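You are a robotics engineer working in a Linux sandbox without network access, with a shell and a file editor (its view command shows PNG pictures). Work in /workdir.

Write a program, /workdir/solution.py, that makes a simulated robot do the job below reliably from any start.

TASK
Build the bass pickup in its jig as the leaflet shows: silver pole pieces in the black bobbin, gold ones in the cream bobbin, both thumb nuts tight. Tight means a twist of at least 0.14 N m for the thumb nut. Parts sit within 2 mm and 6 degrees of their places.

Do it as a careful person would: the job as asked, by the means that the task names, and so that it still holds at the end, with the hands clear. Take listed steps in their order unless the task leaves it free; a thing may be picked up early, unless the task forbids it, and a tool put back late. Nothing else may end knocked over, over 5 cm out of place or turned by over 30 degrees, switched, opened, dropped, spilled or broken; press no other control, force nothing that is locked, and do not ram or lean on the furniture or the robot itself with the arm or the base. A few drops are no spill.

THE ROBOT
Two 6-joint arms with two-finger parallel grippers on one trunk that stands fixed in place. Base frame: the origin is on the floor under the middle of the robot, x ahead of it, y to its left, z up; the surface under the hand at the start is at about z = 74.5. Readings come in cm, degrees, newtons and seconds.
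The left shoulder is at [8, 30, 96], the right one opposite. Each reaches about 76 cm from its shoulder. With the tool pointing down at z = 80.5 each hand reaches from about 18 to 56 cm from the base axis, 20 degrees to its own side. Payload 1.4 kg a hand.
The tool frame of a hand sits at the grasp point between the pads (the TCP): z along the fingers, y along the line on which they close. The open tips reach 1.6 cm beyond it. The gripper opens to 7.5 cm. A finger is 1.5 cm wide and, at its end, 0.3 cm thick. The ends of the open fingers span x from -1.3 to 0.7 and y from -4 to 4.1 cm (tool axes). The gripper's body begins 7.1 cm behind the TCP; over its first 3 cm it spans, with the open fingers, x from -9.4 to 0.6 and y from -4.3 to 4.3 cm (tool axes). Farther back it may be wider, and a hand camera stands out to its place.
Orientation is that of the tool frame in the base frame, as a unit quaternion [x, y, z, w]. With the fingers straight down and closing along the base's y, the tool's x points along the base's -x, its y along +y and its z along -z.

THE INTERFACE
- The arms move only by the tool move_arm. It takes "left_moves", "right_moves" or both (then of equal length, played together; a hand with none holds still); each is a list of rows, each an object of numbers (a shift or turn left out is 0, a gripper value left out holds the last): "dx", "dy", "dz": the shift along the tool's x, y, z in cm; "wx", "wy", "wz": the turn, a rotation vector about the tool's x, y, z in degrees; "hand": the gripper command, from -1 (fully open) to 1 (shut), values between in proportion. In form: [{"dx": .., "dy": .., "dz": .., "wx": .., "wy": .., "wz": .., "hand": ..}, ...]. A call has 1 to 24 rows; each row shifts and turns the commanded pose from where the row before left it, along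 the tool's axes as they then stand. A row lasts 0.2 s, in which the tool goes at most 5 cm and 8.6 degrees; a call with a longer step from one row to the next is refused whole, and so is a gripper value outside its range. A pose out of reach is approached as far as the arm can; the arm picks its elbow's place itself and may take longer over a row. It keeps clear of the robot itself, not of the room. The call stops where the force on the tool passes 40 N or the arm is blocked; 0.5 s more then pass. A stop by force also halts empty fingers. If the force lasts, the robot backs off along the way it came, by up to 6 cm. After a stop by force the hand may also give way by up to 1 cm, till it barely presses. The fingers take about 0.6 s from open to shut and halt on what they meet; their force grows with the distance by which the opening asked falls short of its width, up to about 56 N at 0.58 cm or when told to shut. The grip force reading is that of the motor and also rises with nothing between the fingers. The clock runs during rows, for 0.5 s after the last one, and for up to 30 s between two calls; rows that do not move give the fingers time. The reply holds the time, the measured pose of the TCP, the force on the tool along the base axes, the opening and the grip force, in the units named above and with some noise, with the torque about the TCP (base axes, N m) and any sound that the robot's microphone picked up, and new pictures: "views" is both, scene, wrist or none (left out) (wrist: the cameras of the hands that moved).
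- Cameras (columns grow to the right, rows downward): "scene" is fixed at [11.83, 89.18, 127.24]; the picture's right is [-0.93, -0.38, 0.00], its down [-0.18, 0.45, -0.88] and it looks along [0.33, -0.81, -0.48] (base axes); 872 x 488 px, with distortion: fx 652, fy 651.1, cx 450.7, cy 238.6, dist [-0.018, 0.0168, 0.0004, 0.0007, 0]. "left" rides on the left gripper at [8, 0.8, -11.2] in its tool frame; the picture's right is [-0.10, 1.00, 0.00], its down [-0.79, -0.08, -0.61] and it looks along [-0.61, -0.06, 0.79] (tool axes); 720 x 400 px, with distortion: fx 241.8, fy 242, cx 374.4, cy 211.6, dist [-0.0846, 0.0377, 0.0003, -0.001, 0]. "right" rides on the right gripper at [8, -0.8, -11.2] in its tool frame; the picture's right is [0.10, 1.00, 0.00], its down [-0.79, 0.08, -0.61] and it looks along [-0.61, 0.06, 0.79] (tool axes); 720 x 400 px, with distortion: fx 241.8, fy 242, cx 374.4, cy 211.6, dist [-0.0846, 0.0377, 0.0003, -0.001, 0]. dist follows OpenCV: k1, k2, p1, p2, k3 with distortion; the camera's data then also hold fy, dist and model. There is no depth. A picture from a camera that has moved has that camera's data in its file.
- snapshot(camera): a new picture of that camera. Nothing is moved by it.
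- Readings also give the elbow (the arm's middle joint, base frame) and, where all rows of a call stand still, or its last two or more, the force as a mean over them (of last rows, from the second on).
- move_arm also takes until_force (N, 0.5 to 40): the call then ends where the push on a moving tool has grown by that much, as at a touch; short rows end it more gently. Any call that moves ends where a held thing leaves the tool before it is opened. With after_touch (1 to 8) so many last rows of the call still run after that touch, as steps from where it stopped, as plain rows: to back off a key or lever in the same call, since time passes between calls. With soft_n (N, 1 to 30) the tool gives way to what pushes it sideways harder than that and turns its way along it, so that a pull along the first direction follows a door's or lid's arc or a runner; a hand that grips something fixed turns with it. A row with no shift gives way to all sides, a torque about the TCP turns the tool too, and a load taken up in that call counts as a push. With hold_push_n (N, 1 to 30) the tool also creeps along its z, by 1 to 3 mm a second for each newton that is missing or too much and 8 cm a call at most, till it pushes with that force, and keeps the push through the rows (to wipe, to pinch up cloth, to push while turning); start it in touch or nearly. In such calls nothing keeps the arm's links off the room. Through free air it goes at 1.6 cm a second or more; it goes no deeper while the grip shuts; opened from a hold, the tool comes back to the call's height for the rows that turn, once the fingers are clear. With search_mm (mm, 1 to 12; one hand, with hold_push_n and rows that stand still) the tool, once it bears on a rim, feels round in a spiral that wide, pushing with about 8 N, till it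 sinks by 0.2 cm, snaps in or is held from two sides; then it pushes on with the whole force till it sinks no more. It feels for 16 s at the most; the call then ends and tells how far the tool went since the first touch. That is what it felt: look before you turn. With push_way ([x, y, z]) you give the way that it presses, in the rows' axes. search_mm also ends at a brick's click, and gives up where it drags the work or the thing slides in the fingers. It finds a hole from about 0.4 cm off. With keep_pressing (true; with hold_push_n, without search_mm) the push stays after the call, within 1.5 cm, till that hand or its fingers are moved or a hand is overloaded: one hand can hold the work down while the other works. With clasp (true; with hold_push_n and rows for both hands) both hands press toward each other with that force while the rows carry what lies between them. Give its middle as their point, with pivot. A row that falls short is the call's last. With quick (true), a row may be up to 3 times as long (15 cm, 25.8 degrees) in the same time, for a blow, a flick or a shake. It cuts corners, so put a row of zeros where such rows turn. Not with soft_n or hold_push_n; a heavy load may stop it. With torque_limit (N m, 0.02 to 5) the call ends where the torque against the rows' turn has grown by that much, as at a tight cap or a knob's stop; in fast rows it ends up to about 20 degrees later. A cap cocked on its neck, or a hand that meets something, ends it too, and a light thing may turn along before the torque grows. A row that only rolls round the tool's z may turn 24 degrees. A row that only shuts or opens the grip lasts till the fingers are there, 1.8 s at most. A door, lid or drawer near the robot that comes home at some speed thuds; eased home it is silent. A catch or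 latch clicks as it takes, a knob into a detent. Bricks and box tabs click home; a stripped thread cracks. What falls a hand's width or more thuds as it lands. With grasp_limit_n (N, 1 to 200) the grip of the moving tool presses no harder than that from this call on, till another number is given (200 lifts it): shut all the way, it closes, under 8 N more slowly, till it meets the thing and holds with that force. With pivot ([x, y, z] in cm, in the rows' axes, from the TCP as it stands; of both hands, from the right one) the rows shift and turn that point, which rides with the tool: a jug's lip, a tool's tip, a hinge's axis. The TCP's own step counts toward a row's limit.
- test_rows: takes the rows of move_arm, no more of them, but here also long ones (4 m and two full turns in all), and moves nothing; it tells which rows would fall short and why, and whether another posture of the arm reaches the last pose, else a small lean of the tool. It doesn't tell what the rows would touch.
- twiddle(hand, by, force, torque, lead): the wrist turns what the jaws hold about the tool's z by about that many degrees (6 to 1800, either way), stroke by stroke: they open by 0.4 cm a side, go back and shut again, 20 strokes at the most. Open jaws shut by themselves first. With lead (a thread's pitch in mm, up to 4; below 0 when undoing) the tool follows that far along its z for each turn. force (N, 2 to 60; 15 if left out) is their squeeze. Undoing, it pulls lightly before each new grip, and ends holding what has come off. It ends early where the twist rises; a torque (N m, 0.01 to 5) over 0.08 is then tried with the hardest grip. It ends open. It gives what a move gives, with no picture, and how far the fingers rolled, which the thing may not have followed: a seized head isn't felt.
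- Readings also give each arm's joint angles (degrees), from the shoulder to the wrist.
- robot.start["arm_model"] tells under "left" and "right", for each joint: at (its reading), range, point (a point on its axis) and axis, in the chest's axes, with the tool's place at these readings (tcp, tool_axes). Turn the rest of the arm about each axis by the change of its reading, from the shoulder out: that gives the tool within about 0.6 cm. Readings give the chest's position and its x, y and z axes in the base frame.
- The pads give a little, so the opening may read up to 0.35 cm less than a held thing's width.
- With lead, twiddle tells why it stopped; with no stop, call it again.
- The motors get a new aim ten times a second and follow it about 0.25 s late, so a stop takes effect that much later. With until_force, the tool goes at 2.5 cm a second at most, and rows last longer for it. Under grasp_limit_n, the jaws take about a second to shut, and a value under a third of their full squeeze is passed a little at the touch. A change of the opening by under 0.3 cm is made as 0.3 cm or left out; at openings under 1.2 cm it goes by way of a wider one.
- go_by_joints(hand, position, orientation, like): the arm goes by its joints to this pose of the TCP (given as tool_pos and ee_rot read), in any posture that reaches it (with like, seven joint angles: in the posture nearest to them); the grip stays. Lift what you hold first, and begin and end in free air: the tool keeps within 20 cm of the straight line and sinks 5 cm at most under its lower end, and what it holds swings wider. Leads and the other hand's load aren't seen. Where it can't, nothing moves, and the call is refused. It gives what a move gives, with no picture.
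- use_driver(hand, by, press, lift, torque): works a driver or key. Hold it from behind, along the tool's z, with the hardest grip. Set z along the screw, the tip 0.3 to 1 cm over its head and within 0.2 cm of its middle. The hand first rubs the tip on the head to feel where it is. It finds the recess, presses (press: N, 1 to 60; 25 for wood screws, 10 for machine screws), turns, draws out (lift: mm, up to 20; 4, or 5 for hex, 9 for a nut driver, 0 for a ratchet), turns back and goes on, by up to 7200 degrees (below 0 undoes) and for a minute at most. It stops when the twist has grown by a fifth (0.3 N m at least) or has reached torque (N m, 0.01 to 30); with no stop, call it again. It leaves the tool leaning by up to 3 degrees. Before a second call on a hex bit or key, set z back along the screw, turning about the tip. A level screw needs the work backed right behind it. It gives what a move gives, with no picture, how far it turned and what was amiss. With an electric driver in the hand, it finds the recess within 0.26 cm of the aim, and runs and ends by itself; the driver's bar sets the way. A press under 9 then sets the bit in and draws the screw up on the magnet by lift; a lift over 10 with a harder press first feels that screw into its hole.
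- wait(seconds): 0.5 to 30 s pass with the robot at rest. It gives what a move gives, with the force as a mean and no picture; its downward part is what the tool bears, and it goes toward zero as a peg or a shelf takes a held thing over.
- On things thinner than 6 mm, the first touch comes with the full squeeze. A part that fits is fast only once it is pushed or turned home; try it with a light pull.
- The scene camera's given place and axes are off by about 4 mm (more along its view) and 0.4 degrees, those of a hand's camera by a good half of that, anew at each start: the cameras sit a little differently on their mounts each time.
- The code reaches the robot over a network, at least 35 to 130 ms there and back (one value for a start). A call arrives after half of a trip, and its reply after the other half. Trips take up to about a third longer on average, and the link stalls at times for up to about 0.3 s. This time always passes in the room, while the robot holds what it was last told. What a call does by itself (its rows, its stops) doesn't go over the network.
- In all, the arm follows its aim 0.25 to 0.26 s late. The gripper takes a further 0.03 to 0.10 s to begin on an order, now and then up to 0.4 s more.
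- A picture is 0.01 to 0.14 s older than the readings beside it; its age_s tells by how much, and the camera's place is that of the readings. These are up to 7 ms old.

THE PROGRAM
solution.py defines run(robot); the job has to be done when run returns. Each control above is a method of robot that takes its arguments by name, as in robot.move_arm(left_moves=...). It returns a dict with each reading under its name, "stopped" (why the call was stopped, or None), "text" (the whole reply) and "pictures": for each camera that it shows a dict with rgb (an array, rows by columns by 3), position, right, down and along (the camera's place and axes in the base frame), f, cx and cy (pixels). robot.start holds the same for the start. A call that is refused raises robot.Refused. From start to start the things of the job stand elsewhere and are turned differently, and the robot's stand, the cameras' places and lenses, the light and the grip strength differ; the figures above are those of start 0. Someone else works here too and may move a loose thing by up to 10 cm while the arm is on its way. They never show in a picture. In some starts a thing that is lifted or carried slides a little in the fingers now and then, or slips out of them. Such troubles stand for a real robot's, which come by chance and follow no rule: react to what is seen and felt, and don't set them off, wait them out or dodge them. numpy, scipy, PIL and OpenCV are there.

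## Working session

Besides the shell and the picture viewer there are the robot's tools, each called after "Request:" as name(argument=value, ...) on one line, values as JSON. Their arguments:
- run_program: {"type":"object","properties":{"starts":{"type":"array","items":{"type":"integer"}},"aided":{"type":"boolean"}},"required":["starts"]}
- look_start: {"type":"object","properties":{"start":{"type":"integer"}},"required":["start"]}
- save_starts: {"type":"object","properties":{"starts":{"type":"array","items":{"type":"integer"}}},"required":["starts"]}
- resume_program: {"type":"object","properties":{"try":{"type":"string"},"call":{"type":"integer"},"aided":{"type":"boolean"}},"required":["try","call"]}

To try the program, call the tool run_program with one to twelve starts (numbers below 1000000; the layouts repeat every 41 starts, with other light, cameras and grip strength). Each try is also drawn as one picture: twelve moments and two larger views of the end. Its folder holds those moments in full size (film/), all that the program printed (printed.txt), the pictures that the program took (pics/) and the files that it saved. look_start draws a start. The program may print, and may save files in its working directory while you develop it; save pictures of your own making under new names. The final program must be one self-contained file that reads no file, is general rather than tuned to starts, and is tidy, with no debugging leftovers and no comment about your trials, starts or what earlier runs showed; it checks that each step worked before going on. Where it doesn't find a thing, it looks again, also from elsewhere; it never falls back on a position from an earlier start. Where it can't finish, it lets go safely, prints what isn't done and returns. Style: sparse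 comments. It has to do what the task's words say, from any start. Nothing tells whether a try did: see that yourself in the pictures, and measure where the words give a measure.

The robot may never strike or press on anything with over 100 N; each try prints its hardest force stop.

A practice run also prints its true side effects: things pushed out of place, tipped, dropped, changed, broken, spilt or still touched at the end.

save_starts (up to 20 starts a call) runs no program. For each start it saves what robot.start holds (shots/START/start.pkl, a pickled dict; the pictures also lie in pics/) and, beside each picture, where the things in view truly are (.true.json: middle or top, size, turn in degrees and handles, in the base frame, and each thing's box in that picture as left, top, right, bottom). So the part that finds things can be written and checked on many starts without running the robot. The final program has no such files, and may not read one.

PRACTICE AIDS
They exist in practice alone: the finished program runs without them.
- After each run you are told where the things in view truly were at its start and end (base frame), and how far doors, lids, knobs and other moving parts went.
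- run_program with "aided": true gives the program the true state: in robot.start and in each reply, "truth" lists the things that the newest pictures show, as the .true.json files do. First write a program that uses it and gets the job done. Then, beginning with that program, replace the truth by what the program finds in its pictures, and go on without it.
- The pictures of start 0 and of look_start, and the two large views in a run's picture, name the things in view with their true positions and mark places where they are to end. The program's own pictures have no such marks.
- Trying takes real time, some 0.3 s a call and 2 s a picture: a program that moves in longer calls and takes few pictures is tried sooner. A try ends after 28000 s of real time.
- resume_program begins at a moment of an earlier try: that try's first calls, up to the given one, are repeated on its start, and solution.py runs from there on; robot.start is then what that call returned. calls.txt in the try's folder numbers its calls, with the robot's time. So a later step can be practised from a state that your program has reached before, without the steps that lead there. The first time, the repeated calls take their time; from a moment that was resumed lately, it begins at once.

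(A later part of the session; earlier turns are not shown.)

```bash
cd /workdir; cat src/detect.py
```

```text
from room import *


def ray_image(view):
    u, v = np.meshgrid(np.arange(-4.5, view.w + 8, 8), np.arange(-4.5, view.h + 8, 8))
    d = np.float32(view.rays(np.stack([u, v], -1))).reshape(*u.shape, 3)
    return cv2.resize(d, None, fx=8, fy=8, interpolation=cv2.INTER_LINEAR)[8:8 + view.h, 8:8 + view.w]


def grown(mask, pixels):
    return cv2.dilate(np.uint8(mask), cv2.getStructuringElement(cv2.MORPH_ELLIPSE, (2 * pixels + 1,) * 2)) > 0


def local_median(view, mask, size):
    """The median colour of the masked pixels round each pixel; the others are set to a checker that leaves it unchanged."""
    small, mask = view.img[1::3, 1::3], mask[1::3, 1::3]
    checker = 255 * (np.indices(mask.shape).sum(0) % 2)
    out = cv2.medianBlur(np.uint8(np.where(mask[..., None], small, checker[..., None])), size)
    out[cv2.blur(np.float32(mask), (size, size)) < 0.06] = np.median(small[mask], 0) if mask.any() else 0
    return cv2.resize(np.float32(out), (view.w, view.h))


def foreground(view, board):
    """How surely each pixel shows a loose thing, and whether that can be told there."""
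    d, eye = ray_image(view), np.float32(view.T[:3, 3])
    table, felt, rack = (eye + d * ((z - eye[2]) / np.minimum(d[..., 2:], -0.05)) for z in (TABLE, 0.0, RACKS[0][1][2]))
    x, y = felt[..., 0], np.abs(felt[..., 1])
    on_board, on_rack = hits_box(eye, table, *BOARD, 2), hits_box(eye, table, *RACKS[0], 2) | hits_box(eye, table, *RACKS[1], 2)
    on_felt = (np.abs(x) < 13.09) & (y < 30.58) & ~on_rack
    label = (x > -13.05) & (x < -11.15) & (y < 7.55)
    holes = (np.hypot(rack[..., 0] + 6, (np.abs(rack[..., 1]) - 11.9) % 4.2 - 2.1) < 0.55) & on_rack
    hand = np.zeros(d.shape[:2], bool)
    for tool_pose, width in view.hands:
        hidden = behind_hand(tool_pose, width, eye, table[1::3, 1::3].reshape(-1, 3)).reshape(table[1::3, 1::3].shape[:2])
        hand |= grown(cv2.resize(np.uint8(hidden), (view.w, view.h), interpolation=cv2.INTER_NEAREST), 3)
    hidden = hand | (d[..., 2] > -0.2) | (np.abs(table[..., :2]) > (42, 50)).any(-1) | (table[..., 0] > 21) & (np.abs(table[..., 1]) < 33)
    for lo, hi in [BEAM] + POSTS:
        hidden |= grown(hits_box(np.float32(move(board, eye)), np.float32(move(board, table)), lo, hi, 1.05), 4)
    wood = is_wood(view.img)
    hue = (view.img[..., 2] + 10) / (view.img[..., 0] + 10)
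    hue /= np.median(hue[wood & ~hidden & ~on_felt]) if (wood & ~hidden & ~on_felt).any() else 0.5
    brass = (hue < 0.62) & ~hidden
    unknown = grown(label | holes | hits_box(eye, table, *JIG, 2) | hits_box(eye, table, *JIG_RIM, 2), 2) | hidden
    unknown |= grown((table[..., 0] > 16.5) & (np.abs(table[..., 1]) < 33) & (hue > 1.2), 2)
    here, odd = np.log(view.img + 10), np.full(d.shape[:2], 99.0, np.float32)
    for mask, plain, slack in ((~on_board, wood, 1.0), (on_felt, is_felt(view.img), 1.0), (on_rack, wood, 1.3),
                               (on_board & ~on_felt & ~on_rack, wood, 2.0)):
        change = here - np.log(local_median(view, mask & plain & ~unknown, 31) + 10)
        light = change.mean(-1)
        measure = np.sqrt((np.maximum(light, 0) / 0.3) ** 2 + (np.minimum(light, 0) / 0.65) ** 2
                          + ((change[..., 0] - change[..., 1]) / 0.16) ** 2 + ((change[..., 2] - change[..., 1]) / 0.2) ** 2) / slack
        odd = np.where(grown(mask, 1), np.minimum(odd, measure), odd)
    loose = np.maximum(odd ** 4 / (1 + odd ** 4), brass & unknown)
    return cv2.morphologyEx(loose, cv2.MORPH_OPEN, np.ones((3, 3))), ~unknown | brass


def silhouette(shape, T, view):
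    mask = np.zeros((view.h, view.w), np.uint8)
    for solid in shape.solids:
        uv = view.project(move(T, solid.points))
        if (uv > -2000).all():
            cv2.fillConvexPoly(mask, cv2.convexHull(np.int32(np.round(uv * 8))), 1, shift=3)
    return mask > 0


def resting(shape, rest, x):
    """Poses at x, y, heading and tilt (two angles), each let down until it touches; a tilt that nothing props is taken back."""
    shares = np.array([1.0, 0.8, 0.5, 0.0] if x[:, 3:].any() else [0.0])
    tilts = (shares[:, None, None] * np.c_[x[:, 3:], 0 * x[:, 0]]).reshape(-1, 3)
    x = np.tile(x, (len(shares), 1))
    T = np.tile(np.eye(4), (len(x), 1, 1))
    T[:, :3, :3] = (Rotation.from_rotvec(x[:, 2:3] * [0, 0, 1], True) * Rotation.from_rotvec(tilts, True)).as_matrix() @ rest
    T[:, :2, 3] = x[:, :2]
    points = np.r_[shape.points, shape.skin[:, :3]]
    P = placed(np.float32(T), np.float32(points[(points @ rest.T)[:, 2] < 0.1][::2]))
    inner = P[..., :2] + 0.15 * unit(x[:, None, :2] - P[..., :2]) * (np.abs(tilts).max(1) < 10)[:, None, None]
    T[:, 2, 3] = (support(inner[..., 0], inner[..., 1]) - P[..., 2]).max(1)
    T = T.reshape(len(shares), -1, 4, 4)
    return T[np.argmax(np.diff(T[..., 2, 3], axis=0, append=99) > 0, 0), np.arange(T.shape[1])]


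def open_ground(x, y):
    """Whether a place is clear of the leaflet and the shirt."""
    return ((x < 17.5) | (np.abs(y) > 30)) & (np.hypot(x - 1, y - 52) > 13)


class Evidence:
    """What the views show of loose things that are not yet accounted for."""

    def __init__(self, views, board):
        self.views, self.maps = views, []
        for view in views:
            loose, known = foreground(view, board)
            near = np.minimum((25 * ray_image(view)[..., 2] / view.T[2, 3]) ** 2, 1)
            near[[0, -1]], near[:, [0, -1]] = 0, 0
            self.maps.append(np.float32(np.dstack([loose * known * near, known * near])))

    def explain(self, shape, T):
        for view, loose in zip(self.views, self.maps):
            loose[grown(silhouette(shape, T, view), 2)] = 0

    def at(self, k, P):
        view = self.views[k]
        return view.sample(self.maps[k], view.pixels(np.float32(P - view.T[:3, 3]) @ np.float32(view.T[:3, :3])))

    def peaks(self, height, radius, count):
        """Places where a thing of this size may lie."""
        cell = max(0.2, radius / 4)
        x, y = np.meshgrid(np.arange(-36, 21, cell), np.arange(-48, 48, cell))
        P = np.dstack([x, y, support(x, y) + height])
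        sums = sum(self.at(k, P) for k in range(len(self.views)))
        layer = sums[..., 0] / (sums[..., 1] + 0.3) * (P[..., 2] < height + 1)
        size = radius / cell
        blob = np.dot(np.dstack([cv2.GaussianBlur(layer, (0, 0), k * size, borderType=cv2.BORDER_CONSTANT) for k in (0.6, 2)]), np.float32([1, -0.8]))
        top = (blob == cv2.dilate(blob, np.ones((int(3 * size) | 1,) * 2))) & (blob > 0.04) & open_ground(x, y)
        return P[top][np.argsort(-blob[top])[:count], :2]

    def best_views(self, centre, count):
        around = centre + lattice([-1, 0, 1], [-1, 0, 1], [0])
        worth = np.array([(self.at(k, around)[:, 1].mean() + 0.02) * unit(view.T[:3, 3] - centre)[2] * in_sight(view, around).mean()
                          for k, view in enumerate(self.views)])
        return [k for k in np.argsort(-worth)[:count] if worth[k] > 0]

    def cover(self, shape, T, chosen, grow=0.0):
        """For poses T, the loose and the judged area inside the silhouettes."""
        scale = 1 + 2 * grow / shape.size
        P, N, sums = placed(T, shape.skin[:, :3] * scale), (shape.skin[:, 3:] * scale.prod() / scale) @ np.swapaxes(T[:, :3, :3], 1, 2), 0
        for k in chosen:
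            eye = self.views[k].T[:3, 3]
            facing = (N * unit(eye - P)).sum(-1)
            if P[..., 2].min() < 0:
                facing *= ~hits_box(eye, P, *BOARD, 0.995)
            sums = sums + self.at(k, P) * np.maximum(facing, 0)[..., None]
        if shape is POLE and not grow and T[0, 2, 2] > 0.9:
            # The side of a silver pole mirrors what it stands on, so it counts only if it shows.
            side = shape.skin[:, 5] == 0
            sums[:, side] *= ((sums[:, side] @ [1, -0.6]).sum(1) > 0)[:, None, None]
        return sums.sum(1)

    def search(self, shape, rest, tilt, seed, known, rng):
        """The best pose near seed, first by silhouettes and then by edges, and how good it is."""
        chosen = self.best_views(np.r_[seed, 0.5], 7)
        if not chosen:
            return 0.0, None
        spread = np.array([0.3 * shape.radius, 0.3 * shape.radius, 25, tilt, tilt])
        x = np.r_[seed, 0, 0, 0] + rng.normal(size=(400, 5)) * spread * [1, 1, 2.4 if shape is BOBBIN else 15, 1, 1]
        for _ in range(9):
            T = resting(shape, rest, x)
            sums = self.cover(shape, T, chosen)
            loose, judged = sums.T
            score = loose - 0.45 * judged
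            best = np.argsort(-score)[:8]
            spread = spread * 0.7
            x = np.r_[x[best], x[np.repeat(best, 10)] + rng.normal(size=(80, 5)) * spread]
        if score[best[0]] < 0.1:
            return 0.0, None
        views, x = [self.views[k] for k in chosen[:6]], x[0]
        fits = [T[best[0]]]
        if shape is not POLE:
            spread, x = np.array([0.1 * shape.radius, 0.1 * shape.radius, 6, 0.7 * tilt, 0.7 * tilt]), x[None]
            for count in (800, 300, 150, 80):
                x = np.r_[x, x[rng.integers(len(x), size=count)] + rng.normal(size=(count, 5)) * spread]
                T = resting(shape, rest, x)
                x, spread = x[np.argsort(-edge_scores(shape, T, views, known))[:6]], spread / 2
            fits.append(resting(shape, rest, x)[0])
        spread = np.diag([0.5 + tilt / 8, 0.5 + tilt / 8, 6, 0.25, 0.25, 0.05]) ** 2
        T, _, share = max((fit_part(shape, T, spread, views, 0.3, known) for T in fits), key=lambda fit: fit[2])
        inside, snug, wide = (self.cover(shape, T[None], chosen, grow)[0] for grow in (0.0, 0.1, 0.6))
        full, around = inside[0] / (inside[1] + 0.1), (wide - snug)[0] / (abs(wide - snug)[1] + 1)
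        far = min(np.linalg.norm(T[:3, 3] - view.T[:3, 3]) for view in views)
        shown = max(in_sight(view, move(T, shape.skin[:, :3])).mean() for view in views)
        return share + 0.3 * (full - np.clip(around, 0, 1)) - 0.01 * max(far - 35, 0) - 0.7 * max(0.6 - shown, 0), T

    def find(self, shape, count, known, misses=()):
        """The likeliest places of so many parts of this shape; a place where the fingers found nothing counts less."""
        rng = np.random.default_rng(0)
        candidates = [self.search(shape, rest, tilt, seed, known, rng) for rest, height, radius, tilt in RESTS[shape.name]
                      for seed in self.peaks(height, radius, 2 * count + 3)]
        candidates = [(quality - 0.1 * sum(np.linalg.norm(T[:3, 3] - p) < 0.6 for p in misses), T) for quality, T in candidates
                      if quality > 0.3 and open_ground(*T[:2, 3])]
        found = []
        for quality, T in sorted(candidates, key=lambda c: -c[0]):
            clash = any(overlap(shape, T, *other) for other in known + [(shape, at) for at in found])
            DEBUG.append((shape, quality, T, clash, len(found) < count))  # dev
            if quality > 0.45 and len(found) < count and not clash:
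                found.append(T)
                self.explain(shape, T)
        return found


DEBUG = []  # dev
UPRIGHT, LEANING, LYING, NUT_LYING, UPTURNED = (rot([0, angle, 0]) for angle in (0, 32, 90, 79.5, 180))
# How each part may rest: its turn, the height and size of its trace, and how far it may tilt.
RESTS = {"cover": [(UPRIGHT, 1.2, 3.0, 6), (UPTURNED, 1.2, 3.0, 6), (LYING, 2.5, 2.5, 0)],
         "bobbin": [(UPRIGHT, 0.9, 2.2, 18), (LEANING, 1.0, 2.2, 6), (LEANING.T, 1.0, 2.2, 6), (LYING, 1.2, 2.0, 5)],
         "nut": [(NUT_LYING, 1.1, 0.9, 12), (LYING, 1.1, 0.9, 0), (UPRIGHT, 2.3, 0.9, 0), (UPTURNED, 0.9, 0.9, 0)],
         "pole": [(UPRIGHT, 2.15, 0.45, 0), (LYING, 0.5, 0.55, 10)]}


def overlap(shape, T, other, at):
    P = move(inv(at) @ T, 0.8 * shape.skin[:, :3])
    return np.min([s.distance(P) for s in other.solids]) < -0.1


def in_sight(view, P):
    uv = view.project(P)
    seen = (uv > 2).all(1) & (uv < [view.w - 3, view.h - 3]).all(1)
    for tool_pose, width in view.hands:
        seen &= ~behind_hand(tool_pose, width, view.T[:3, 3], P)
    return seen


def paleness(shape, T, views):
    """Above 0 for a silver pole or a cream bobbin, by its median colour against the wood's. Slanting views glare, so they come last."""
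    normals = unit(shape.skin[:, 3:])
    P, N = move(T, shape.skin[:, :3] * (0.8 + 0.2 * np.abs(normals))), normals @ T[:3, :3].T
    telling, seen = np.abs(normals[:, 2]) > 0 if shape is BOBBIN else N[:, 2] > 0.5, []
    for view in views:
        facing = (N * unit(view.T[:3, 3] - P)).sum(1)
        on = telling & (facing > 0.15) & in_sight(view, P)
        if on.any():
            seen.append(((facing[on] ** 2).sum() / np.linalg.norm(view.T[:3, 3] - T[:3, 3]), view, P[on]))
    seen = [(view.sample(view.img, view.project(P)) + 5) / (np.median(view.img[is_wood(view.img)], 0) + 5)
            for worth, view, P in sorted(seen, key=lambda s: -s[0])[:3] if worth > 0.4 * max(s[0] for s in seen)]
    if not seen:
        return 0.0
    c = np.median(np.concatenate(seen), 0)
    return math.log(c[2] / c[0] / 0.9 if shape is POLE else c[1] / (0.45 + 0.3 * abs(T[2, 2])))
```

```bash
cd /workdir; cat src/plan.py; cat src/room.py
```

```text
from detect import *


def turns(axis, angles):
    return np.array([frame(rot(np.multiply(axis, a))) for a in angles])


def on_pad(P):
    """Whether points (tool axes) lie on the inner face of a finger."""
    return (P[..., 2] < 1.6) & (P[..., 2] > -1.5) & (P[..., 0] < 0.65) & (P[..., 0] > np.interp(-P[..., 2], -SECTIONS[0], SECTIONS[1]))


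class Grasps:
    """Ways to hold a part, and the turns that leave it looking the same.

    Each has a tool pose in the part's frame, a width, a cost, and the step (tool axes) that draws the fingers out of holes.
    """

    def __init__(self, rows, alike):
        self.poses, self.widths, self.costs, self.exits = (np.array(column) for column in zip(*rows))
        self.alike = alike


def round_grasps(width, span, heights, deepest, leans):
    """The pads lie along the axis, between the ends of span; the tips reach no more than deepest past it if the part lies."""
    axis = np.outer(np.linspace(*span, 40), [0, 0, 1])
    for lean in leans:
        R = tool(0, lean)
        pad, way = R @ [0, 0, 1.05], np.sign(lean)
        past = (way * (FINGER_POINTS @ R.T - pad)[:, 0]).max()
        for back in [0.0] + [past - deepest] * int(20 < abs(lean) < 160 and past > deepest + 0.05):
            for height in heights:
                G = frame(R, np.array([-way * back, 0, height]) - pad)
                touch = on_pad(move(inv(G), axis)).mean() * (span[1] - span[0])
                if touch > 0.45:
                    yield G, width, 2.5 * max(1.0 - touch, 0) + back, np.zeros(3)


def rough_grasps(width, span, heights):
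    """Pinches by the pads' margins, for tight places, and at a slant that the part gives way to, for far ones."""
    axis = np.outer(np.linspace(*span, 20), [0, 0, 1])
    for lean, back, height, slant in np.r_[lattice(range(-90, 91, 10), (-0.8, -0.55, -0.3, 0.3, 0.55, 0.8), heights, [0]),
                                           lattice(range(40, 66, 5), (0, -0.3), heights, (-40, -28, 28, 40))]:
        R = tool(0, lean)
        G = frame(R, np.array([back, 0, 0]) - R @ [0, 0, 1.05])
        touch = min(on_pad(move(inv(G), axis + (x, 0, -height))).mean() for x in (-0.15, 0.15)) * (span[1] - span[0])
        if touch > 0.25:
            yield frame(rot([slant, 0, 0]), (0, 0, height)) @ G, width, 2.5 * max(1.0 - touch, 0) + abs(slant) / 20, np.zeros(3)


def end_grasps(length, offsets):
    """The pads close on the ends of a round part that lies."""
    for way, offset in lattice((1, -1), offsets):
        R = rot([90 * way, 0, 0])
        yield frame(R, -R @ [offset, 0, 1.35]), length, 0.5 + abs(offset), np.zeros(3)


def side_grasps(across, bottom):
    """The pads close across the width."""
    for lean, offset in lattice(np.arange(-37.5, 53, 7.5), (0, 1.5, -1.5, 3, -3)):
        R = tool(90, lean)
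        G = frame(R, (0, offset - (R @ [0, 0, 1.2])[1], bottom - (FINGER_POINTS @ R.T)[:, 2].min()))
        yield G, across, abs(lean) / 60 + (offset / 2.2) ** 2, np.zeros(3)


def turned_grasps(R, across, bottom):
    """Side grasps from another side of the part, to which R turns its top."""
    for G, width, cost, step in side_grasps(across, bottom):
        for turn in HALF_TURN:
            yield frame(R) @ turn @ G, width, cost, step


def corner_in_hole(lean):
    """Where a finger's front corner gets to in a hole, from the middle of its mouth."""
    slope = math.tan(math.radians(lean))
    depth = min(0.4, 0.95 / (slope + 1 / slope))
    return np.array([depth * (slope - 1 / slope) / 2, 0, -depth])


def hole_grasps(top, rows):
    """The front corners of the fingers dip into the outer holes of a row and pinch what lies between them."""
    for lean, x in lattice((20, 25, 30, 35, 40, 44, 47, 49, 51, 54), rows):
        R, corner = tool(0, lean), corner_in_hole(lean)
        yield frame(R, corner + (x, 0, top) - R @ FINGER_CORNER), 4.7, 4 * (0.4 + corner[2]), R.T @ [0, 0, 0.9]


def wall_grasps(holes, heading, distance, slants):
    """One corner dips into a hole, and the other one lies lower, outside the wall at this heading and distance from it."""
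    for lean, slant, side in lattice(range(25, 56, 5), slants, (1, -1)):
        R, corner, tilt = tool(0, lean), corner_in_hole(lean), rot([-side * slant, 0, 0])
        width = round((distance - 0.3 + 0.4 * abs(tilt[1, 2])) / tilt[1, 1], 1)
        G = frame(tilt, (0, 0.3 * side, 0.035 * max(slant - 30, 0))) @ frame(R, corner + (0, side * width / 2, 0) - R @ FINGER_CORNER)
        for hole in holes:
            yield frame(rot([0, 0, heading - 90 * side]), hole) @ G, width, 1.5 + 4 * (0.4 + corner[2]) + slant / 20, R.T @ [0, 0, 0.9]


SPINS, HALF_TURN = turns([0, 0, 1], range(0, 360, 10)), turns([0, 0, 1], (0, 180))
BOTH_ENDS = turns([0, 1, 0], (0, 180))
GRASPS = {"pole": Grasps([*round_grasps(0.95, (-1.0, 1.0), (-0.1, 0.3, 0.6, 0.9, 1.2), 0.38, range(-90, 91, 5)), *end_grasps(2.2, [0])],
                         (BOTH_ENDS[:, None] @ SPINS).reshape(-1, 4, 4)),
          "nut": Grasps([*round_grasps(2.15, (0.5, 1.5), (0.7, 0.95, 1.2, 1.5), 0.8, range(-175, 181, 5)), *end_grasps(3.0, (0, 0.6, -0.7))], SPINS),
          "bobbin": Grasps([*side_grasps(2.2, -0.3), *hole_grasps(0.65, [0])], (BOTH_ENDS[:, None] @ HALF_TURN).reshape(-1, 4, 4)),
          "cover": Grasps([*side_grasps(5.35, -0.1), *hole_grasps(1.05, [ROW, -ROW])], HALF_TURN)}
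ROUGH_GRASPS = {"pole": Grasps([*rough_grasps(0.95, (-1.0, 1.0), (0.1, 0.6, 1.0)), *end_grasps(2.2, (-0.7, -0.4, 0.4, 0.65))], GRASPS["pole"].alike),
                "nut": Grasps([*rough_grasps(2.15, (0.5, 1.5), (0.8, 1.3)), *end_grasps(3.0, (-1.0, 0.8))], SPINS),
                "bobbin": Grasps([*side_grasps(2.2, -0.3), *hole_grasps(0.65, [0]), *wall_grasps([(0, 2.85, 0.65)], 90, 1.56, (0, 12, 23)),
                                  *wall_grasps(lattice([0], HOLE_ROW, [0.65]), 0, 1.1, (15, 23, 29, 35))], GRASPS["bobbin"].alike),
                "cover": Grasps([*side_grasps(5.35, -0.1), *hole_grasps(1.05, [ROW, -ROW]),
                                 *wall_grasps(lattice([ROW], HOLE_ROW, [1.05]), 0, 1.5, (15, 30))], HALF_TURN)}
FACE_GRASPS = {name: Grasps(turned_grasps(LYING, *sizes), SPINS[:1]) for name, *sizes in (("bobbin", 1.3, 0.1), ("cover", 2.08, 1.3))}
UNDER_GRASPS = Grasps(turned_grasps(UPTURNED, 5.35, -0.2), HALF_TURN)


def all_costs(arm, room, grasps, at, spare=0.7, least=0.04, steep=3, flattest=0.4):
    """The costs and the tool's poses for a part at this pose, by the part's turns and the grasps; steep weighs the need to see it from above."""
    T = at @ grasps.alike[:, None] @ grasps.poses
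    cost = np.where((T[..., 2, 2] < -flattest) & (np.abs(T[..., 2, 1]) < 0.75), 0.0, np.inf)
    on = np.isfinite(cost)
    sight = unit(placed(T[on], arm.mount[None, :3, 3])[:, 0] - at[:3, 3])[:, 2]
    cost[on] = arm.strain(T[on]) + 3 * T[on][:, 2, 1] ** 2 + 2 * np.maximum(T[on][:, 2, 2] + 0.85, 0) + steep * np.maximum(0.7 - sight, 0) ** 2
    for width in np.unique(grasps.widths):
        on = (cost < 12) & (grasps.widths == width)
        if on.any():
            cost[on] += room.crowding(T[on], width, spare, least)
    return np.where(cost < 12, cost, np.inf), T


def reach_costs(*args, **options):
    """The least cost of each grasp, and the tool's pose for it."""
    cost, T = all_costs(*args, **options)
    best = cost.argmin(0), np.arange(cost.shape[1])
    return cost[best], T[best]


def pushers(in_hole):
    """Poses of the shut fingers that push along x, with a flat side or with a corner in a hole, and their costs. The origin is at the part's top."""
    headings, depths = (range(0, 360, 15), (0.15, 0.22, 0.3)) if in_hole else ((90, -90), (0.7, 1.0))
    heading, lean, roll, depth = lattice(headings, range(36, 65, 4), range(-110, 111, 10), depths).T
    T = hinge(2, heading, 0) @ hinge(1, -lean, 0) @ frame(DOWN) @ hinge(2, roll, 0)
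    P = placed(T, TIP_POINTS)
    height = (P[..., 2] - P[..., 2].min(1, keepdims=True)) / depth[:, None]
    front, low_front = (np.where(height < h, P[..., 0], -np.inf) for h in (1.0, 0.4))
    ramp = (front.max(1) - low_front.max(1)) / (0.6 * depth)
    share = (height < 1 if in_hole else np.exp((front - front.max(1, keepdims=True)) / 0.08))[..., None]
    T[:, :3, 3] = -np.c_[((P * share).sum(1) / share.sum(1))[:, :2], P[..., 2].min(1) + depth]
    width = (np.linalg.norm(placed(T, TIP_POINTS)[..., :2], axis=-1) * (height < 1)).max(1)
    cost = lean / 40 + 2 * ramp + 3 * (1 - depth / depth.max())
    order = [k for k in np.argsort(cost) if (ramp[k] < 1 and width[k] < 0.55 if in_hole else ramp[k] < 0.2)]
    _, first = np.unique(np.c_[heading, lean, np.round(roll / 90), depth * (not in_hole)][order], axis=0, return_index=True)
    return T[order][first], cost[order][first]


PUSHERS = {in_hole: pushers(in_hole) for in_hole in (False, True)}


def slide(shape, turn, fingers, spots, normals):
    """The places and turns, all as complex numbers, of a flat part that fingers push along x; without normals the spots are holes."""
    place, inertia, track = 0 * turn, (0.55 * shape.radius) ** 2, []
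    for k, finger in enumerate(np.linspace(fingers[0], fingers[-1], 6 * len(fingers) - 5)):
        P = (place - finger)[:, None] + turn[:, None] * spots
        depth = np.where((np.abs(P.imag) < 0.7) & (P.real > -0.6), np.maximum(-P.real, 0), 0)
        across = 1j * turn * spots[depth.argmax(1)]
        inward, friction = (1, np.pi) if normals is None else (-turn * normals[depth.argmax(1)], 0.45)
        force = 1 - across * across.real / (inertia + np.abs(across) ** 2)
        force = inward * np.exp(1j * np.angle(force / inward).clip(-friction, friction))
        spin = (force * across.conj()).real / inertia
        amount = depth.max(1) * np.real(inward) / np.maximum(((force + spin * across) / inward).real, 0.1)
        place, turn = place + amount * force, turn * np.exp(1j * amount * spin)
        track += [(place, turn)] * (k % 6 == 0)
    return np.array(track).transpose(1, 2, 0)


def slides(room, shape, T, in_hole):
    """Lines along which a flat part can be pushed. Gives, step by step, the frames on them, the part's poses and the risks."""
    T = max(T @ GRASPS[shape.name].alike, key=lambda T: T[2, 2])
    body, holes = shape.solids[0], np.array([rim[:, 0].mean(0) for rim, _ in shape.holes if rim[0, 0, 2] > 0])
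    foot = shape.points[shape.points[:, 2] < body.z0 + 0.01]
    level, flat = move(T, foot)[:, 2].min(), np.array([1, 1j, 0])
    heading, lane = lattice(range(0, 360, 10), range(len(holes)) if in_hole else np.arange(-4.5, 4.6, 0.75)).T
    turn = np.exp(1j * (math.atan2(-T[0, 1], T[1, 1]) - np.radians(heading)))
    if in_hole:
        spots, normals, start = holes @ flat, None, turn * (holes @ flat)[lane]
    else:
        spots, normals = body.rim @ flat, body.normal @ flat
        P = turn[:, None] * spots
        start = 1j * lane + np.where(np.abs(P.imag - lane[:, None]) < 1.5, P.real, 0).min(1) - 0.6
    fingers = start + np.arange(11)[:, None] * (2.0 if in_hole else 1.0)
    (place, turned), (other_place, other_turn) = (slide(shape, turn, fingers + miss, spots, normals) for miss in (0.25j, -0.25j))
    ways = hinge(2, heading[:, None], (*T[:2, 3], level - body.z0))
    frames = ways @ hinge(2, 0 * place.real, np.dstack([fingers.T.real, fingers.T.imag, 0 * place.real + body.z1]))
    poses = ways @ hinge(2, np.angle(turned, deg=True), np.dstack([place.real, place.imag, 0 * place.real]))
    if in_hole:
        frames[:, 0, :3, 3] = move(T, holes[lane])
    feet = [foot - inset * unit(foot * [4, 1, 0]) for inset in (0.3, 0.5, 0.7, 0.9)]
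    core = next((P for P in feet if room.gaps(poses[0, 0], P, [0])[0] > -0.3), feet[-1])
    blocked = (room.gaps(poses, core, [0])[0] < -0.3) | (support(poses[..., 0, 3], poses[..., 1, 3]) < level - 0.3)
    risk = np.maximum.accumulate(np.where(blocked, np.inf, 1.5 * (room.gaps(poses, foot, [2])[0] < -1.1)), 1)
    risk += 0.04 * np.abs(place) + 0.45 * (np.abs(place - other_place) + 3 * np.abs(turned - other_turn))
    return frames, poses, np.where(np.abs(place) + 3 * np.abs(turned - turn[:, None]) > 1.2, risk, np.inf)
from shapes import *


def raised(T, dz):
    return frame(None, (0, 0, dz)) @ T


# Sections of a finger: z, back edge, thickness.
FINGER_SECTIONS = [(1.6, -0.6, 0.3), (1.2, -0.9, 0.34), (0.8, -1.25, 0.4), (0.4, -1.6, 0.46), (0.0, -1.9, 0.52), (-0.6, -2.4, 0.62),
                   (-1.3, -3.05, 0.75), (-2.3, -3.9, 1.1), (-3.3, -5.0, 1.5), (-4.2, -6.2, 1.85), (-5.5, -9.4, 2.4)]
SECTIONS, FINGER_CORNER = np.array(FINGER_SECTIONS).T, np.array([0.65, 0, 1.6])
FINGER_POINTS = np.array([(x, y, z) for z, back, thick in FINGER_SECTIONS for x in np.linspace(0.65, back, 4)
                          for y in (0.0, 0.3 + (thick - 0.3) * (1 - 0.6 * (0.65 - x) / (0.65 - back)))])
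TIP_POINTS = np.r_[[(x, s * np.interp(-z, -SECTIONS[0], SECTIONS[2]), z) for z in 1.6 - np.linspace(0, 1.6, 22) ** 2 for s in (1, -1)
                    for x in (0.65, np.interp(-z, -SECTIONS[0], SECTIONS[1]))],
                   lattice(np.linspace(-0.6, 0.65, 12), (-0.3, 0.3), [1.6]), lattice((-0.6, 0.65), np.linspace(-0.3, 0.3, 7), [1.6])]
BODY_POINTS = np.concatenate([lattice(np.linspace(-9.4, 0.7, 6), np.linspace(-4.3, 4.3, 6), [-7.0, -10.0]),
                              lattice([-14.0, -9.0, -4.4, -1.4], [-3.0, 0.0, 3.0], [-14.0, -17.0, -20.0]),
                              lattice([7.4, 9.6], [-1.9, 0.0, 1.9], [-10.2, -13.2]), lattice([2.0, 3.5, 5.0, 6.5], [0.0], [-11.0])])


def finger_points(*widths):
    return np.concatenate([(FINGER_POINTS + [0, w / 2, 0]) * [1, s, 1] for w in set(widths) for s in (1, -1)])


POSTS = [((-1.0, y - 7, 70.0), (13.0, y + 7, 104.0)) for y in (30, -30)]


def support(x, y):
    """The height of the table, the board and its fittings."""
    z = np.full(np.shape(x), TABLE, np.float32)
    for lo, hi in [BOARD] + RACKS + [JIG, JIG_RIM]:
        z[(x > lo[0]) & (x < hi[0]) & (y > lo[1]) & (y < hi[1])] = hi[2]
    return z


class Room:
    """Height maps of all that the hands must keep clear of, grown sideways by each of MARGINS."""

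    CELL, CORNER, MARGINS = 0.125, np.array([-60.0, -75.0]), (0.14, 0.4, 1.0)

    def __init__(self, board):
        x, y = np.meshgrid(*(np.arange(c, -c, self.CELL) for c in self.CORNER), indexing="ij")
        bx, by = move(board, np.stack([x, y, 0 * x], -1)).transpose(2, 0, 1)[:2]
        leaflet = np.clip(2.0 * (x - 17.6) + TABLE, TABLE, 27.0) * (np.abs(y) < 33)
        shirt = np.clip(3.0 * (14.0 - np.hypot(x - 1.0, y - 53.0)) + TABLE, TABLE, 9.0)
        beam = np.where((bx < BEAM[1][0]) & (np.abs(by) < BEAM[1][1]), BEAM[1][2] - FELT_HEIGHT, TABLE)
        posts = np.where((np.hypot(bx - 6, np.abs(by) - 30) < 6.5) | (np.hypot(bx + 4, by) < 6), 50.0, TABLE)
        piano = np.where((y < -58) & (x > -6), 30.0, TABLE)
        self.fixed = np.float32(np.max([support(x, y), np.where(leaflet > 0, leaflet, TABLE), shirt, beam, posts, piano], 0))
        self.update([])

    def update(self, things):
        z = self.fixed.copy()
        for shape, T in things:
            for solid in shape.solids:
                P = move(T, solid.points)
                cells = np.int32(np.round((P[:, 1::-1] - self.CORNER[::-1]) / self.CELL))
                lo = np.maximum(cells.min(0), 0)
                patch = z[lo[1]:cells[:, 1].max() + 1, lo[0]:cells[:, 0].max() + 1]
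                if patch.size:
                    mask = cv2.fillConvexPoly(np.zeros(patch.shape, np.uint8), cv2.convexHull(cells - lo), 1) > 0
                    patch[mask] = np.maximum(patch[mask], P[:, 2].max())
        sizes = [2 * round(m / self.CELL) + 1 for m in self.MARGINS]
        self.maps = [cv2.dilate(z, cv2.getStructuringElement(cv2.MORPH_ELLIPSE, (n, n))) for n in sizes]

    def gaps(self, T, P, levels):
        """For poses T, the least height of the points P over the maps of these levels."""
        W = P @ np.swapaxes(T[..., :3, :3], -1, -2) + T[..., None, :3, 3]
        cell = np.clip(np.rint((W[..., :2] - self.CORNER) / self.CELL).astype(int), 0, np.array(self.fixed.shape) - 1)
        return [(W[..., 2] - self.maps[k][cell[..., 0], cell[..., 1]]).min(-1) for k in levels]

    def crowding(self, T, width, spare, least=0.04):
        """What it costs that hands at poses T, shut on this width or opened by spare, are near something; inf if they touch."""
        tight, = self.gaps(T, finger_points(width, width + spare), [0])
        easy, = self.gaps(T, finger_points(width + 2 * spare), [1])
        body, = self.gaps(T, BODY_POINTS, [2])
        return np.where((tight > least) & (body > 0.6 + 2 * least), 1.0 * (easy < 0) + np.maximum(0.2 - tight, 0) * 3 + np.maximum(2 - body, 0), np.inf)

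    def clearance(self, T, width, load=None):
        return self.gaps(T, np.concatenate([finger_points(width), BODY_POINTS] + ([] if load is None else [load])), [2])[0]
```

```bash
cd /workdir; cat src/xp.py; cat go; cat tmp/fp.py; cat tmp/sv.py
```

```text
import sys,pickle,time,os,traceback
from dbg import *
from job import *
class Wrap:
    """practice wrapper: counts calls, keeps the newest truth"""
    def __init__(s,robot,calls=0,B=None):
        s.robot=robot; s.start=robot.start; s.calls=calls; s.truth=robot.start.get('truth') or []; s.Refused=robot.Refused; s.B=B; s.time=0; s.pics=0
        s.out=sys.stdout; sys.stdout=open('log.txt','w',buffering=1); s.note_truth()
        for name in ('move_arm','snapshot','go_by_joints','twiddle','wait','test_rows'):
            def wrap(f,name=name):
                def g(**kw):
                    r=f(**kw); s.calls+=1; s.last=r; s.time=r.get('time_s',s.time); s.pics+=name=='snapshot'
                    if r.get('truth'): s.truth=r['truth']; s.note_truth()
                    if r.get('stopped'): print('!! stopped',r['stopped'],s.calls)
                    if 'sound' in r.get('text',''): print('!! ',[l for l in r['text'].split('\n') if 'sound' in l],s.calls)
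                    return r
                return g
            setattr(s,name,wrap(getattr(robot,name)))
    def note_truth(s):
        if s.B is None and any(t['name']=='pickup kit board' for t in s.truth): s.B=true_board(s.truth)
    def error(s,shape,T):
        c=[(move(inv(s.B),t['centre'])-T[:3,3],t['tilt'],(t['yaw']-rotvec(s.B[:3,:3])[2])%180-90) for t in s.truth if SH.get(t['name']) is shape] if s.B is not None else []
        if not c: return '#%d'%s.calls
        d,tilt,yaw=min(c,key=lambda c:np.linalg.norm(c[0])); return 'TRUE%s t%d y%.0f #%d'%(d,tilt,yaw,s.calls)
    def nut(s,T):
        c=[(move(inv(s.B),t['centre']),t['yaw']) for t in s.truth if t['name']=='thumb nut'] if s.B is not None else []
        return min(c,key=lambda c:np.linalg.norm(c[0]-T[:3,3])) if c else None
    def plate(s):
        if s.B is None: return
        return [(move(inv(s.B),t['centre']),t['yaw']) for t in s.truth if t['name']=='pickup baseplate']
def save(job,name):
    x=job.robot; room=job.room; job.room=None
    for o in (job,*job.arms.values()): o.robot=None
    for a in job.arms.values(): a.reply={k:v for k,v in a.reply.items() if k!='pictures'}
    pickle.dump((job,x.calls,x.B,[p.shape.name for p in job.parts]),open(name+'.state','wb'))
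    for o in (job,*job.arms.values()): o.robot=x
    job.room=room
def play(j,stop=99):
    try:
        for name,*step in j.steps_left()[:stop]:
            print('>>>',name)
            ok=j.attempt(*step); n=sum(p.fitted for p in j.parts)
            print('<<<',name,ok,'call',j.robot.calls,'t %.0f'%j.robot.time,'cpu %.0f'%time.process_time(),time.strftime('%H:%M'))
            if not ok: break
            save(j,'s%02d'%n)
        else:
            if stop==99:
                print('DONE')
        if stop==99: j.clear_hands()
    except Exception: traceback.print_exc(file=sys.stdout)
    sys.stdout=j.robot.out; print('fitted',sum(p.fitted for p in j.parts),'failures',sum(p.failures for p in j.parts),'calls',j.robot.calls)
def begin(robot):
    keep_views(); w=Wrap(robot); j=Job(w,locate_board(w)); j.take_stock(j.survey()); save(j,'s00'); return j
def restore(robot,f):
    job,calls,B,names=pickle.load(open(f,'rb')); x=Wrap(robot,calls,B) if robot else None
    for o in (job,*job.arms.values()): o.robot=x
    for p,n in zip(job.parts,names): p.shape={s.name:s for s in (POLE,NUT,BOBBIN,COVER)}[n]
    job.__dict__.setdefault('pushed',[]); [p.__dict__.setdefault('rests',[]) for p in job.parts]; job.shade=0; [setattr(a,'shoulder',move(inv(job.board),(6.,30*SIDE[h],0))[:2]) for h,a in job.arms.items()]; job.room=Room(job.board); job.map_room()
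    return job
def keep_views():
    old=Arm.look
    def look(s,picture=None):
        v=old(s,picture); v.truth=s.robot.truth; v.hand=s.hand; v.q=s.q; dumpv([v],'v%04d.view'%s.robot.calls); return v
    Arm.look=look
def dumpv(views,f):
    imgs=[v.img for v in views]
    for v in views: v.img=None
    pickle.dump(views,open(f,'wb'))
    for v,i in zip(views,imgs): v.img=i
def loadv(f):
    V=pickle.load(open(f,'rb'))
    for v in (V if isinstance(V,list) else [V]): v.img=cv2.GaussianBlur(v.rgb.astype(np.float32),(0,0),.6)
    return V

def probe(j):
    for part in [p for p in j.parts if p.shape is NUT]:
        arm,stroke=j.strokes(part)[0]; j.use(arm.hand); j.exit=np.eye(4); k=len(stroke)*2//3; T=stroke[k]
        j.travel(arm,raised(T,3.0),opening=3.1); arm.look(); arm.line(raised(T,1)); arm.look(); arm.line(T)
        c=frame(None,part.pose[:3,3]); at=lambda a:c@frame(rot([0,0,a]))@inv(c)@T
        arm.line(at(3)); free=arm.reply[arm.hand+'_wrist_torque'][2]; arm.grip(0,200); out=[]; y0=j.robot.nut(T)[1]
        for a in (4,5,6,7,8,9,10,12,15):
            arm.follow([arm.joints_for(at(a))],free=False); out.append('%.2f/%.0f'%(arm.reply[arm.hand+'_wrist_torque'][2],j.robot.nut(T)[1]-y0))
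        print('probe',arm.hand,'free',free,*out); arm.grip(3.1); j.withdraw(arm)

def leg(j,part,goal):
    for _ in range(5):
        try:
            if j.held: j.set_down()
            for _ in range(2):
                if not part.sharp: j.look_for(part)
            cost,*grasp,target=j.route(part,goal)
            if cost>9 and j.ease(part,False): continue
            if np.isinf(cost): return print('no way')
            j.pick(part,*grasp); j.lower(j.carry(target,1.5)); return
        except Trouble as t: print('leg trouble',t); part.failures+=1
def upset(j,part,slants):
    """puts a part down the wrong way, then rights it"""
    goal=frame(None,(0,0,4.1)); j.righting=lambda p:(GRASPS[p.shape.name],slants) if not len(Job.righting(j,p)[1]) else Job.righting(j,p)
    leg(j,part,goal); del j.righting
    for k in range(3):
        for _ in range(2):
            if not part.sharp: j.look_for(part)
        print('>>> now',part.shape.name,part.pose[:3,3],part.pose[:3,2],j.robot.error(part.shape,part.pose))
        if not len(j.righting(part)[1]): break
        leg(j,part,goal)
def flips(j):
    for part,R in ((j.parts[3],rot([0,152,0])),):
        try: upset(j,part,SPINS[::2]@frame(R))
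        except Exception: traceback.print_exc(file=sys.stdout)
    j.clear_hands(); sys.stdout=j.robot.out

def dropping(j,steps,lo=0.15):
    """lets the part go on its way, once in each of these steps"""
    rng=np.random.default_rng(int(abs(j.parts[1].pose[0,3])*1000)); left=set(steps); old=Rig.travel
    def travel(s,arm,goal,load=None,opening=None):
        n=sum(p.fitted for p in s.parts)
        if load is None or n not in left: return old(s,arm,goal,load,opening)
        left.discard(n); follow=arm.follow
        def short(path,**kw):
            k=max(int(len(path)*rng.uniform(lo,1)),1); r=follow(path[:k+1],free=False,openings={k-1:arm.width+.6}); arm.look()
            print('DROP',s.held.shape.name,'row',k,'of',len(path),(arm.pose@s.in_hand)[:3,3],s.robot.error(s.held.shape,arm.pose@s.in_hand)); return 'dropped'
        arm.follow=short
        try: old(s,arm,goal,load,opening)
        finally: del arm.follow
    Rig.travel=travel
    return j
#!/bin/bash
# go 'body' : snapshot the sources and write a practice driver
rm -rf /workdir/snap; cp -r /workdir/src /workdir/snap
printf "import sys; sys.path.insert(0,'/workdir/snap')\nfrom xp import *\ndef run(robot):\n    %s\n" "$1" > /workdir/solution.py; cd /workdir; python -c "import solution"
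import sys,glob; sys.path.insert(0,'/workdir/src')
from xp import *
import detect
def views(run,a,b): return [loadv(f)[0] for f in sorted(glob.glob(f'/workdir/runs/{run}/v*.view')) if a<=int(f[-9:-5])<=b]
if __name__=='__main__':
  for run,a,b in (('074_start302',44,48),('074_start302',49,53),('074_start300',69,73),('074_start300',101,105),('074_start300',122,126),('074_start303',89,93),('074_start323',66,70),('074_start323',87,91)):
    j=restore(None,f'/workdir/runs/{run}/s00.state'); V=views(run,a,b); e=Evidence(V,j.board); DEBUG.clear(); e.find(COVER,1,[RAILS_AT])
    print(run,len(V),*['\n   %.2f %s up %.2f'%(q,T[:3,3],T[2,2]) for _,q,T,_,_ in DEBUG[:5]])
import sys; sys.path.insert(0,'/workdir/src')
from xp import *
# sv.py run centre half cols calls...
run=sys.argv[1]; c=eval(sys.argv[2]); half=float(sys.argv[3]); cols=int(sys.argv[4])
mont([overlay(loadv('/workdir/runs/%s/v%04d.view'%(run,int(k)))[0],[],c,half,1320//cols if cols>2 else 500,raw=True) for k in sys.argv[5:]],cols,labels=sys.argv[5:])
```

```bash
cd /workdir; grep -n "DROP\|Trying\|<<<\|found\|rough\|route" runs/076_start325/log.txt | tail -40 | cut -c1-170; echo; grep -n "DROP\|Trying\|<<<\|found\|rough\|route" runs/076_start314/log.txt | tail -22 | cut -c1-170; echo;  grep -n "DROP\|Trying\|<<<\|found\|rough\|route" runs/076_start308/log.txt | tail -12 | cut -c1-170
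```

```text
299:rough pole [ 7.27 -4.9   0.47] right 4.8 [12.   66.92 54.8  29.33 37.63 45.28] 2.2 [-0.65  1.35 -0.  ]
308:found pole [-11.55  -4.25   0.46] [-0.94  0.34  0.  ] -0.93 TRUE[ 0.05 -0.05  0.04] t90 y-21 #494
309:route pole [-11.55  -4.25   0.46] right cost 5.3 direct 5.3 start 3.8 to [1.21 2.8  3.89] [0. 0. 1.] G [ 0. 45.  0.] [1.21 0.   1.34]
334:<<< gold pole 4 True call 529 t 770 cpu 124 05:14
340:route pole [-10.91  21.4    1.08] left cost 2.6 direct 3.7 start 0.3 to [-11.53   1.7    1.1 ] [0. 0. 1.] G [ 0. 25.  0.] [0.44 0.   0.85]
356:found pole [-11.44   1.77   1.09] [-0.  0.  1.] 0.44 TRUE[0.04 0.03 0.01] t0 y-45 #559
357:route pole [-11.44   1.77   1.09] right cost 0.6 direct 0.6 start 0.3 to [-1.12 -2.93  3.89] [0. 0. 1.] G [ 0. 30.  0.] [0.52 0.   1.51]
381:<<< silver pole 1 True call 594 t 855 cpu 131 05:15
383:route pole [-5.37  4.6   1.06] right cost 4.7 direct 4.7 start 2.8 to [-1.12 -1.03  3.89] [0. 0. 1.] G [  0. -35.   0.] [-0.6   0.    2.06]
385:Trying again: the pole is not where it was
390:route pole [-2.9 12.1  1.1] right cost 3.2 direct 3.2 start 1.1 to [-1.15 -1.03  3.89] [0. 0. 1.] G [  0. -35.   0.] [-0.6   0.    1.76]
404:DROP pole row 3 of 9 [-2.13  9.33  7.7 ] TRUE[-1.07  2.37 -6.6 ] t0 y57 #618
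405:Trying again: dropped
411:found pole [-5.32  6.14  0.46] [ 0.2   0.98 -0.  ] 0.37 TRUE[-0.08 -0.04  0.04] t90 y77 #634
412:route pole [-5.32  6.14  0.46] left cost inf direct inf start inf to [-1.18 -1.03  3.89] [0. 0. 1.] G [ 0. 90.  0.] [ 1.05  0.   -0.1 ]
413:rough pole [-5.32  6.14  0.46] left 14.0 [ -38.45  115.     20.    -87.      2.32 -115.9 ] 0.95 [0.25 0.   0.1 ]
414:Trying again: the pole is out of the hands' reach
419:route pole [-12.01 -10.81   1.09] right cost 1.0 direct 1.0 start 0.7 to [-1.16 -1.02  3.89] [0. 0. 1.] G [ 0. 40.  0.] [0.67 0.   1.7 ]
454:<<< silver pole 2 True call 690 t 973 cpu 145 05:17
456:found pole [-3.19 11.75  1.09] [-0.  0.  1.] 0.70 TRUE[-0.01 -0.05  0.01] t0 y57 #694
457:found pole [-3.22 11.74  1.13] [0. 0. 1.] 0.73 TRUE[ 0.02 -0.04 -0.03] t0 y57 #698
458:route pole [-3.22 11.74  1.13] right cost 3.6 direct 3.6 start 2.5 to [-1.16  0.88  3.89] [0. 0. 1.] G [  0. -30.   0.] [-0.52  0.    1.81]
485:<<< silver pole 3 True call 734 t 1023 cpu 152 05:18
487:found pole [-5.33  6.15  0.47] [-0.22 -0.98  0.  ] 0.36 TRUE[-0.07 -0.05  0.03] t90 y77 #738
488:route pole [-5.33  6.15  0.47] left cost inf direct inf start inf to [-1.16  2.78  3.89] [0. 0. 1.] G [ 0. 90.  0.] [ 1.05  0.   -0.1 ]
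489:rough pole [-5.33  6.15  0.47] left 14.0 [-29.51 115.    20.   -87.     1.89  73.98] 0.95 [0.25 0.   0.1 ]
490:Trying again: the pole is out of the hands' reach
495:found pole [-5.3   6.24  0.45] [-0.23 -0.97  0.01] 0.27 TRUE[-0.1  -0.14  0.05] t90 y77 #750
496:route pole [-5.3   6.24  0.45] left cost inf direct inf start inf to [-1.18  2.79  3.89] [0. 0. 1.] G [ 0. 90.  0.] [ 1.05  0.   -0.1 ]
497:rough pole [-5.3   6.24  0.45] left 14.0 [-29.6  115.    20.   -87.     2.52  74.57] 0.95 [0.25 0.   0.1 ]
498:Trying again: the pole is out of the hands' reach
504:found pole [-5.11  6.12  0.45] [ 0.13 -0.99 -0.02] 0.23 TRUE[-0.29 -0.02  0.05] t90 y77 #763
505:route pole [-5.11  6.12  0.45] left cost inf direct inf start inf to [-1.19  2.79  3.89] [0. 0. 1.] G [ 0. 90.  0.] [ 1.05  0.   -0.1 ]
506:rough pole [-5.11  6.12  0.45] left 14.0 [-34.56 115.    20.   -87.    14.91  50.91] 0.95 [0.25 0.   0.1 ]
507:Trying again: the pole is out of the hands' reach
512:found pole [-5.31  6.16  0.45] [-0.21 -0.98 -0.01] 0.39 TRUE[-0.09 -0.06  0.05] t90 y77 #775
513:route pole [-5.31  6.16  0.45] left cost inf direct inf start inf to [-1.19  2.79  3.89] [0. 0. 1.] G [ 0. 90.  0.] [ 1.05  0.   -0.1 ]
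514:rough pole [-5.31  6.16  0.45] left 14.0 [-32.23 115.    20.   -87.    10.19  72.76] 0.95 [0.25 0.   0.1 ]
515:Trying again: the pole is out of the hands' reach
516:<<< silver pole 4 False call 775 t 1092 cpu 171 05:20

20:rough bobbin [11.2  -0.88  0.68] right 4.6 [ 24.91  63.57  64.03   8.58  -2.65 -37.13] 1.0 [ 1.25 -3.45  1.6 ]
33:DROP bobbin row 11 of 18 [ -5.03 -39.57   6.18] TRUE[-0.07  1.67 -5.98] t90 y49 #76
34:Trying again: dropped
37:found bobbin [ -5.12 -37.93   0.22] [0.65 0.76 0.01] 0.67 TRUE[ 0.02  0.03 -0.02] t90 y49 #91
38:route bobbin [ -5.12 -37.93   0.22] right cost 2.2 direct inf start 0.4 to [-12.74 -43.89   0.34] [-0.   -0.71  0.71] G [69. 69. 69.] [1.7 0.  0. ]
53:found bobbin [-12.65 -43.56  -0.24] [0.   0.03 1.  ] 0.73 TRUE[ 0.05  0.06 -0.06] t0 y-89 #111
54:route bobbin [-12.65 -43.56  -0.24] right cost 3.6 direct 3.6 start 2.3 to [0.91 0.49 4.06] [ 0.17 -0.05  0.98] G [  0. -44.   0.] [-0.66  0.    1.85]
69:<<< cream bobbin True call 134 t 225 cpu 69 05:02
74:found bobbin [-8.36 35.13 -0.27] [-0.17  0.04  0.98] -0.62 TRUE[-0.24 -0.13  0.47] t6 y-4 #148
75:route bobbin [-8.36 35.13 -0.27] left cost 3.4 direct 4.0 start 0.4 to [-20.57  24.13  -0.25] [0. 0. 1.] G [  0. -25.   0.] [-0.39  0.    2.01]
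77:Trying again: the bobbin is not where it was
81:found bobbin [-8.51 35.11 -0.23] [0.04 0.05 1.  ] -0.67 TRUE[-0.09 -0.11  0.43] t6 y-4 #163
82:route bobbin [-8.51 35.11 -0.23] left cost 1.8 direct 1.8 start 1.3 to [-1.47  0.44  4.06] [ 0.17 -0.05  0.98] G [  0. -49.   0.] [-0.72  0.    1.79]
84:Trying again: the bobbin is not where it was
88:found bobbin [-8.72 35.08  0.33] [0.16 0.1  0.98] -0.56 TRUE[ 0.12 -0.08 -0.13] t6 y-4 #178
89:route bobbin [-8.72 35.08  0.33] left cost 1.6 direct 1.6 start 1.1 to [-1.46  0.45  4.06] [ 0.17 -0.05  0.98] G [  0. -47.   0.] [-0.7   0.    1.82]
100:DROP bobbin row 14 of 15 [-1.43  0.19  6.01] TRUE[ 2.63 -0.19 -3.11] t0 y0 #190
101:Trying again: dropped
106:found bobbin [-0.58  5.22  3.55] [-0.55  0.06  0.83] -0.55 TRUE[ 0.08 -0.02  0.25] t34 y-1 #217
107:route bobbin [-0.58  5.22  3.55] right cost 5.7 direct 11.3 start 2.6 to [-12.74 -43.89  -0.25] [0. 0. 1.] G [  0. -25.   0.] [-0.39  0.    2.01]
109:Trying again: the bobbin is not where it was
110:<<< black bobbin False call 222 t 378 cpu 98 05:05

393:route pole [-8.61 11.31  1.07] left cost 1.6 direct 1.6 start 0.8 to [-1.18  0.96  3.9 ] [0. 0. 1.] G [  0. -25.   0.] [-0.44  0.    1.85]
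429:<<< silver pole 3 True call 634 t 836 cpu 111 05:14
431:route pole [-22.45  21.72   0.17] left cost 1.3 direct 1.3 start 0.8 to [-1.18  2.86  3.9 ] [0. 0. 1.] G [  0. -25.   0.] [-0.44  0.    1.85]
464:<<< silver pole 4 True call 678 t 881 cpu 113 05:15
470:found cover [  8.   -15.96   1.  ] [0. 0. 1.] 0.00 TRUE[ 0.   -0.04 -0.  ] t0 y23 #694
471:route cover [  8.   -15.96   1.  ] right cost 0.6 direct 0.6 start 0.3 to [ 0.04 -0.04  4.1 ] [0. 0. 1.] G [  0. -35.   0.] [-1.72  0.    2.33]
482:DROP cover row 8 of 10 [-0.14  0.09  7.43] TRUE[ 3.74 -4.49 -4.03] t41 y3 #706
483:Trying again: dropped
490:Trying again: a cover is lost
499:Trying again: no cover is to be found
508:Trying again: no cover is to be found
509:<<< cover False call 1160 t 1677 cpu 259 05:29
```

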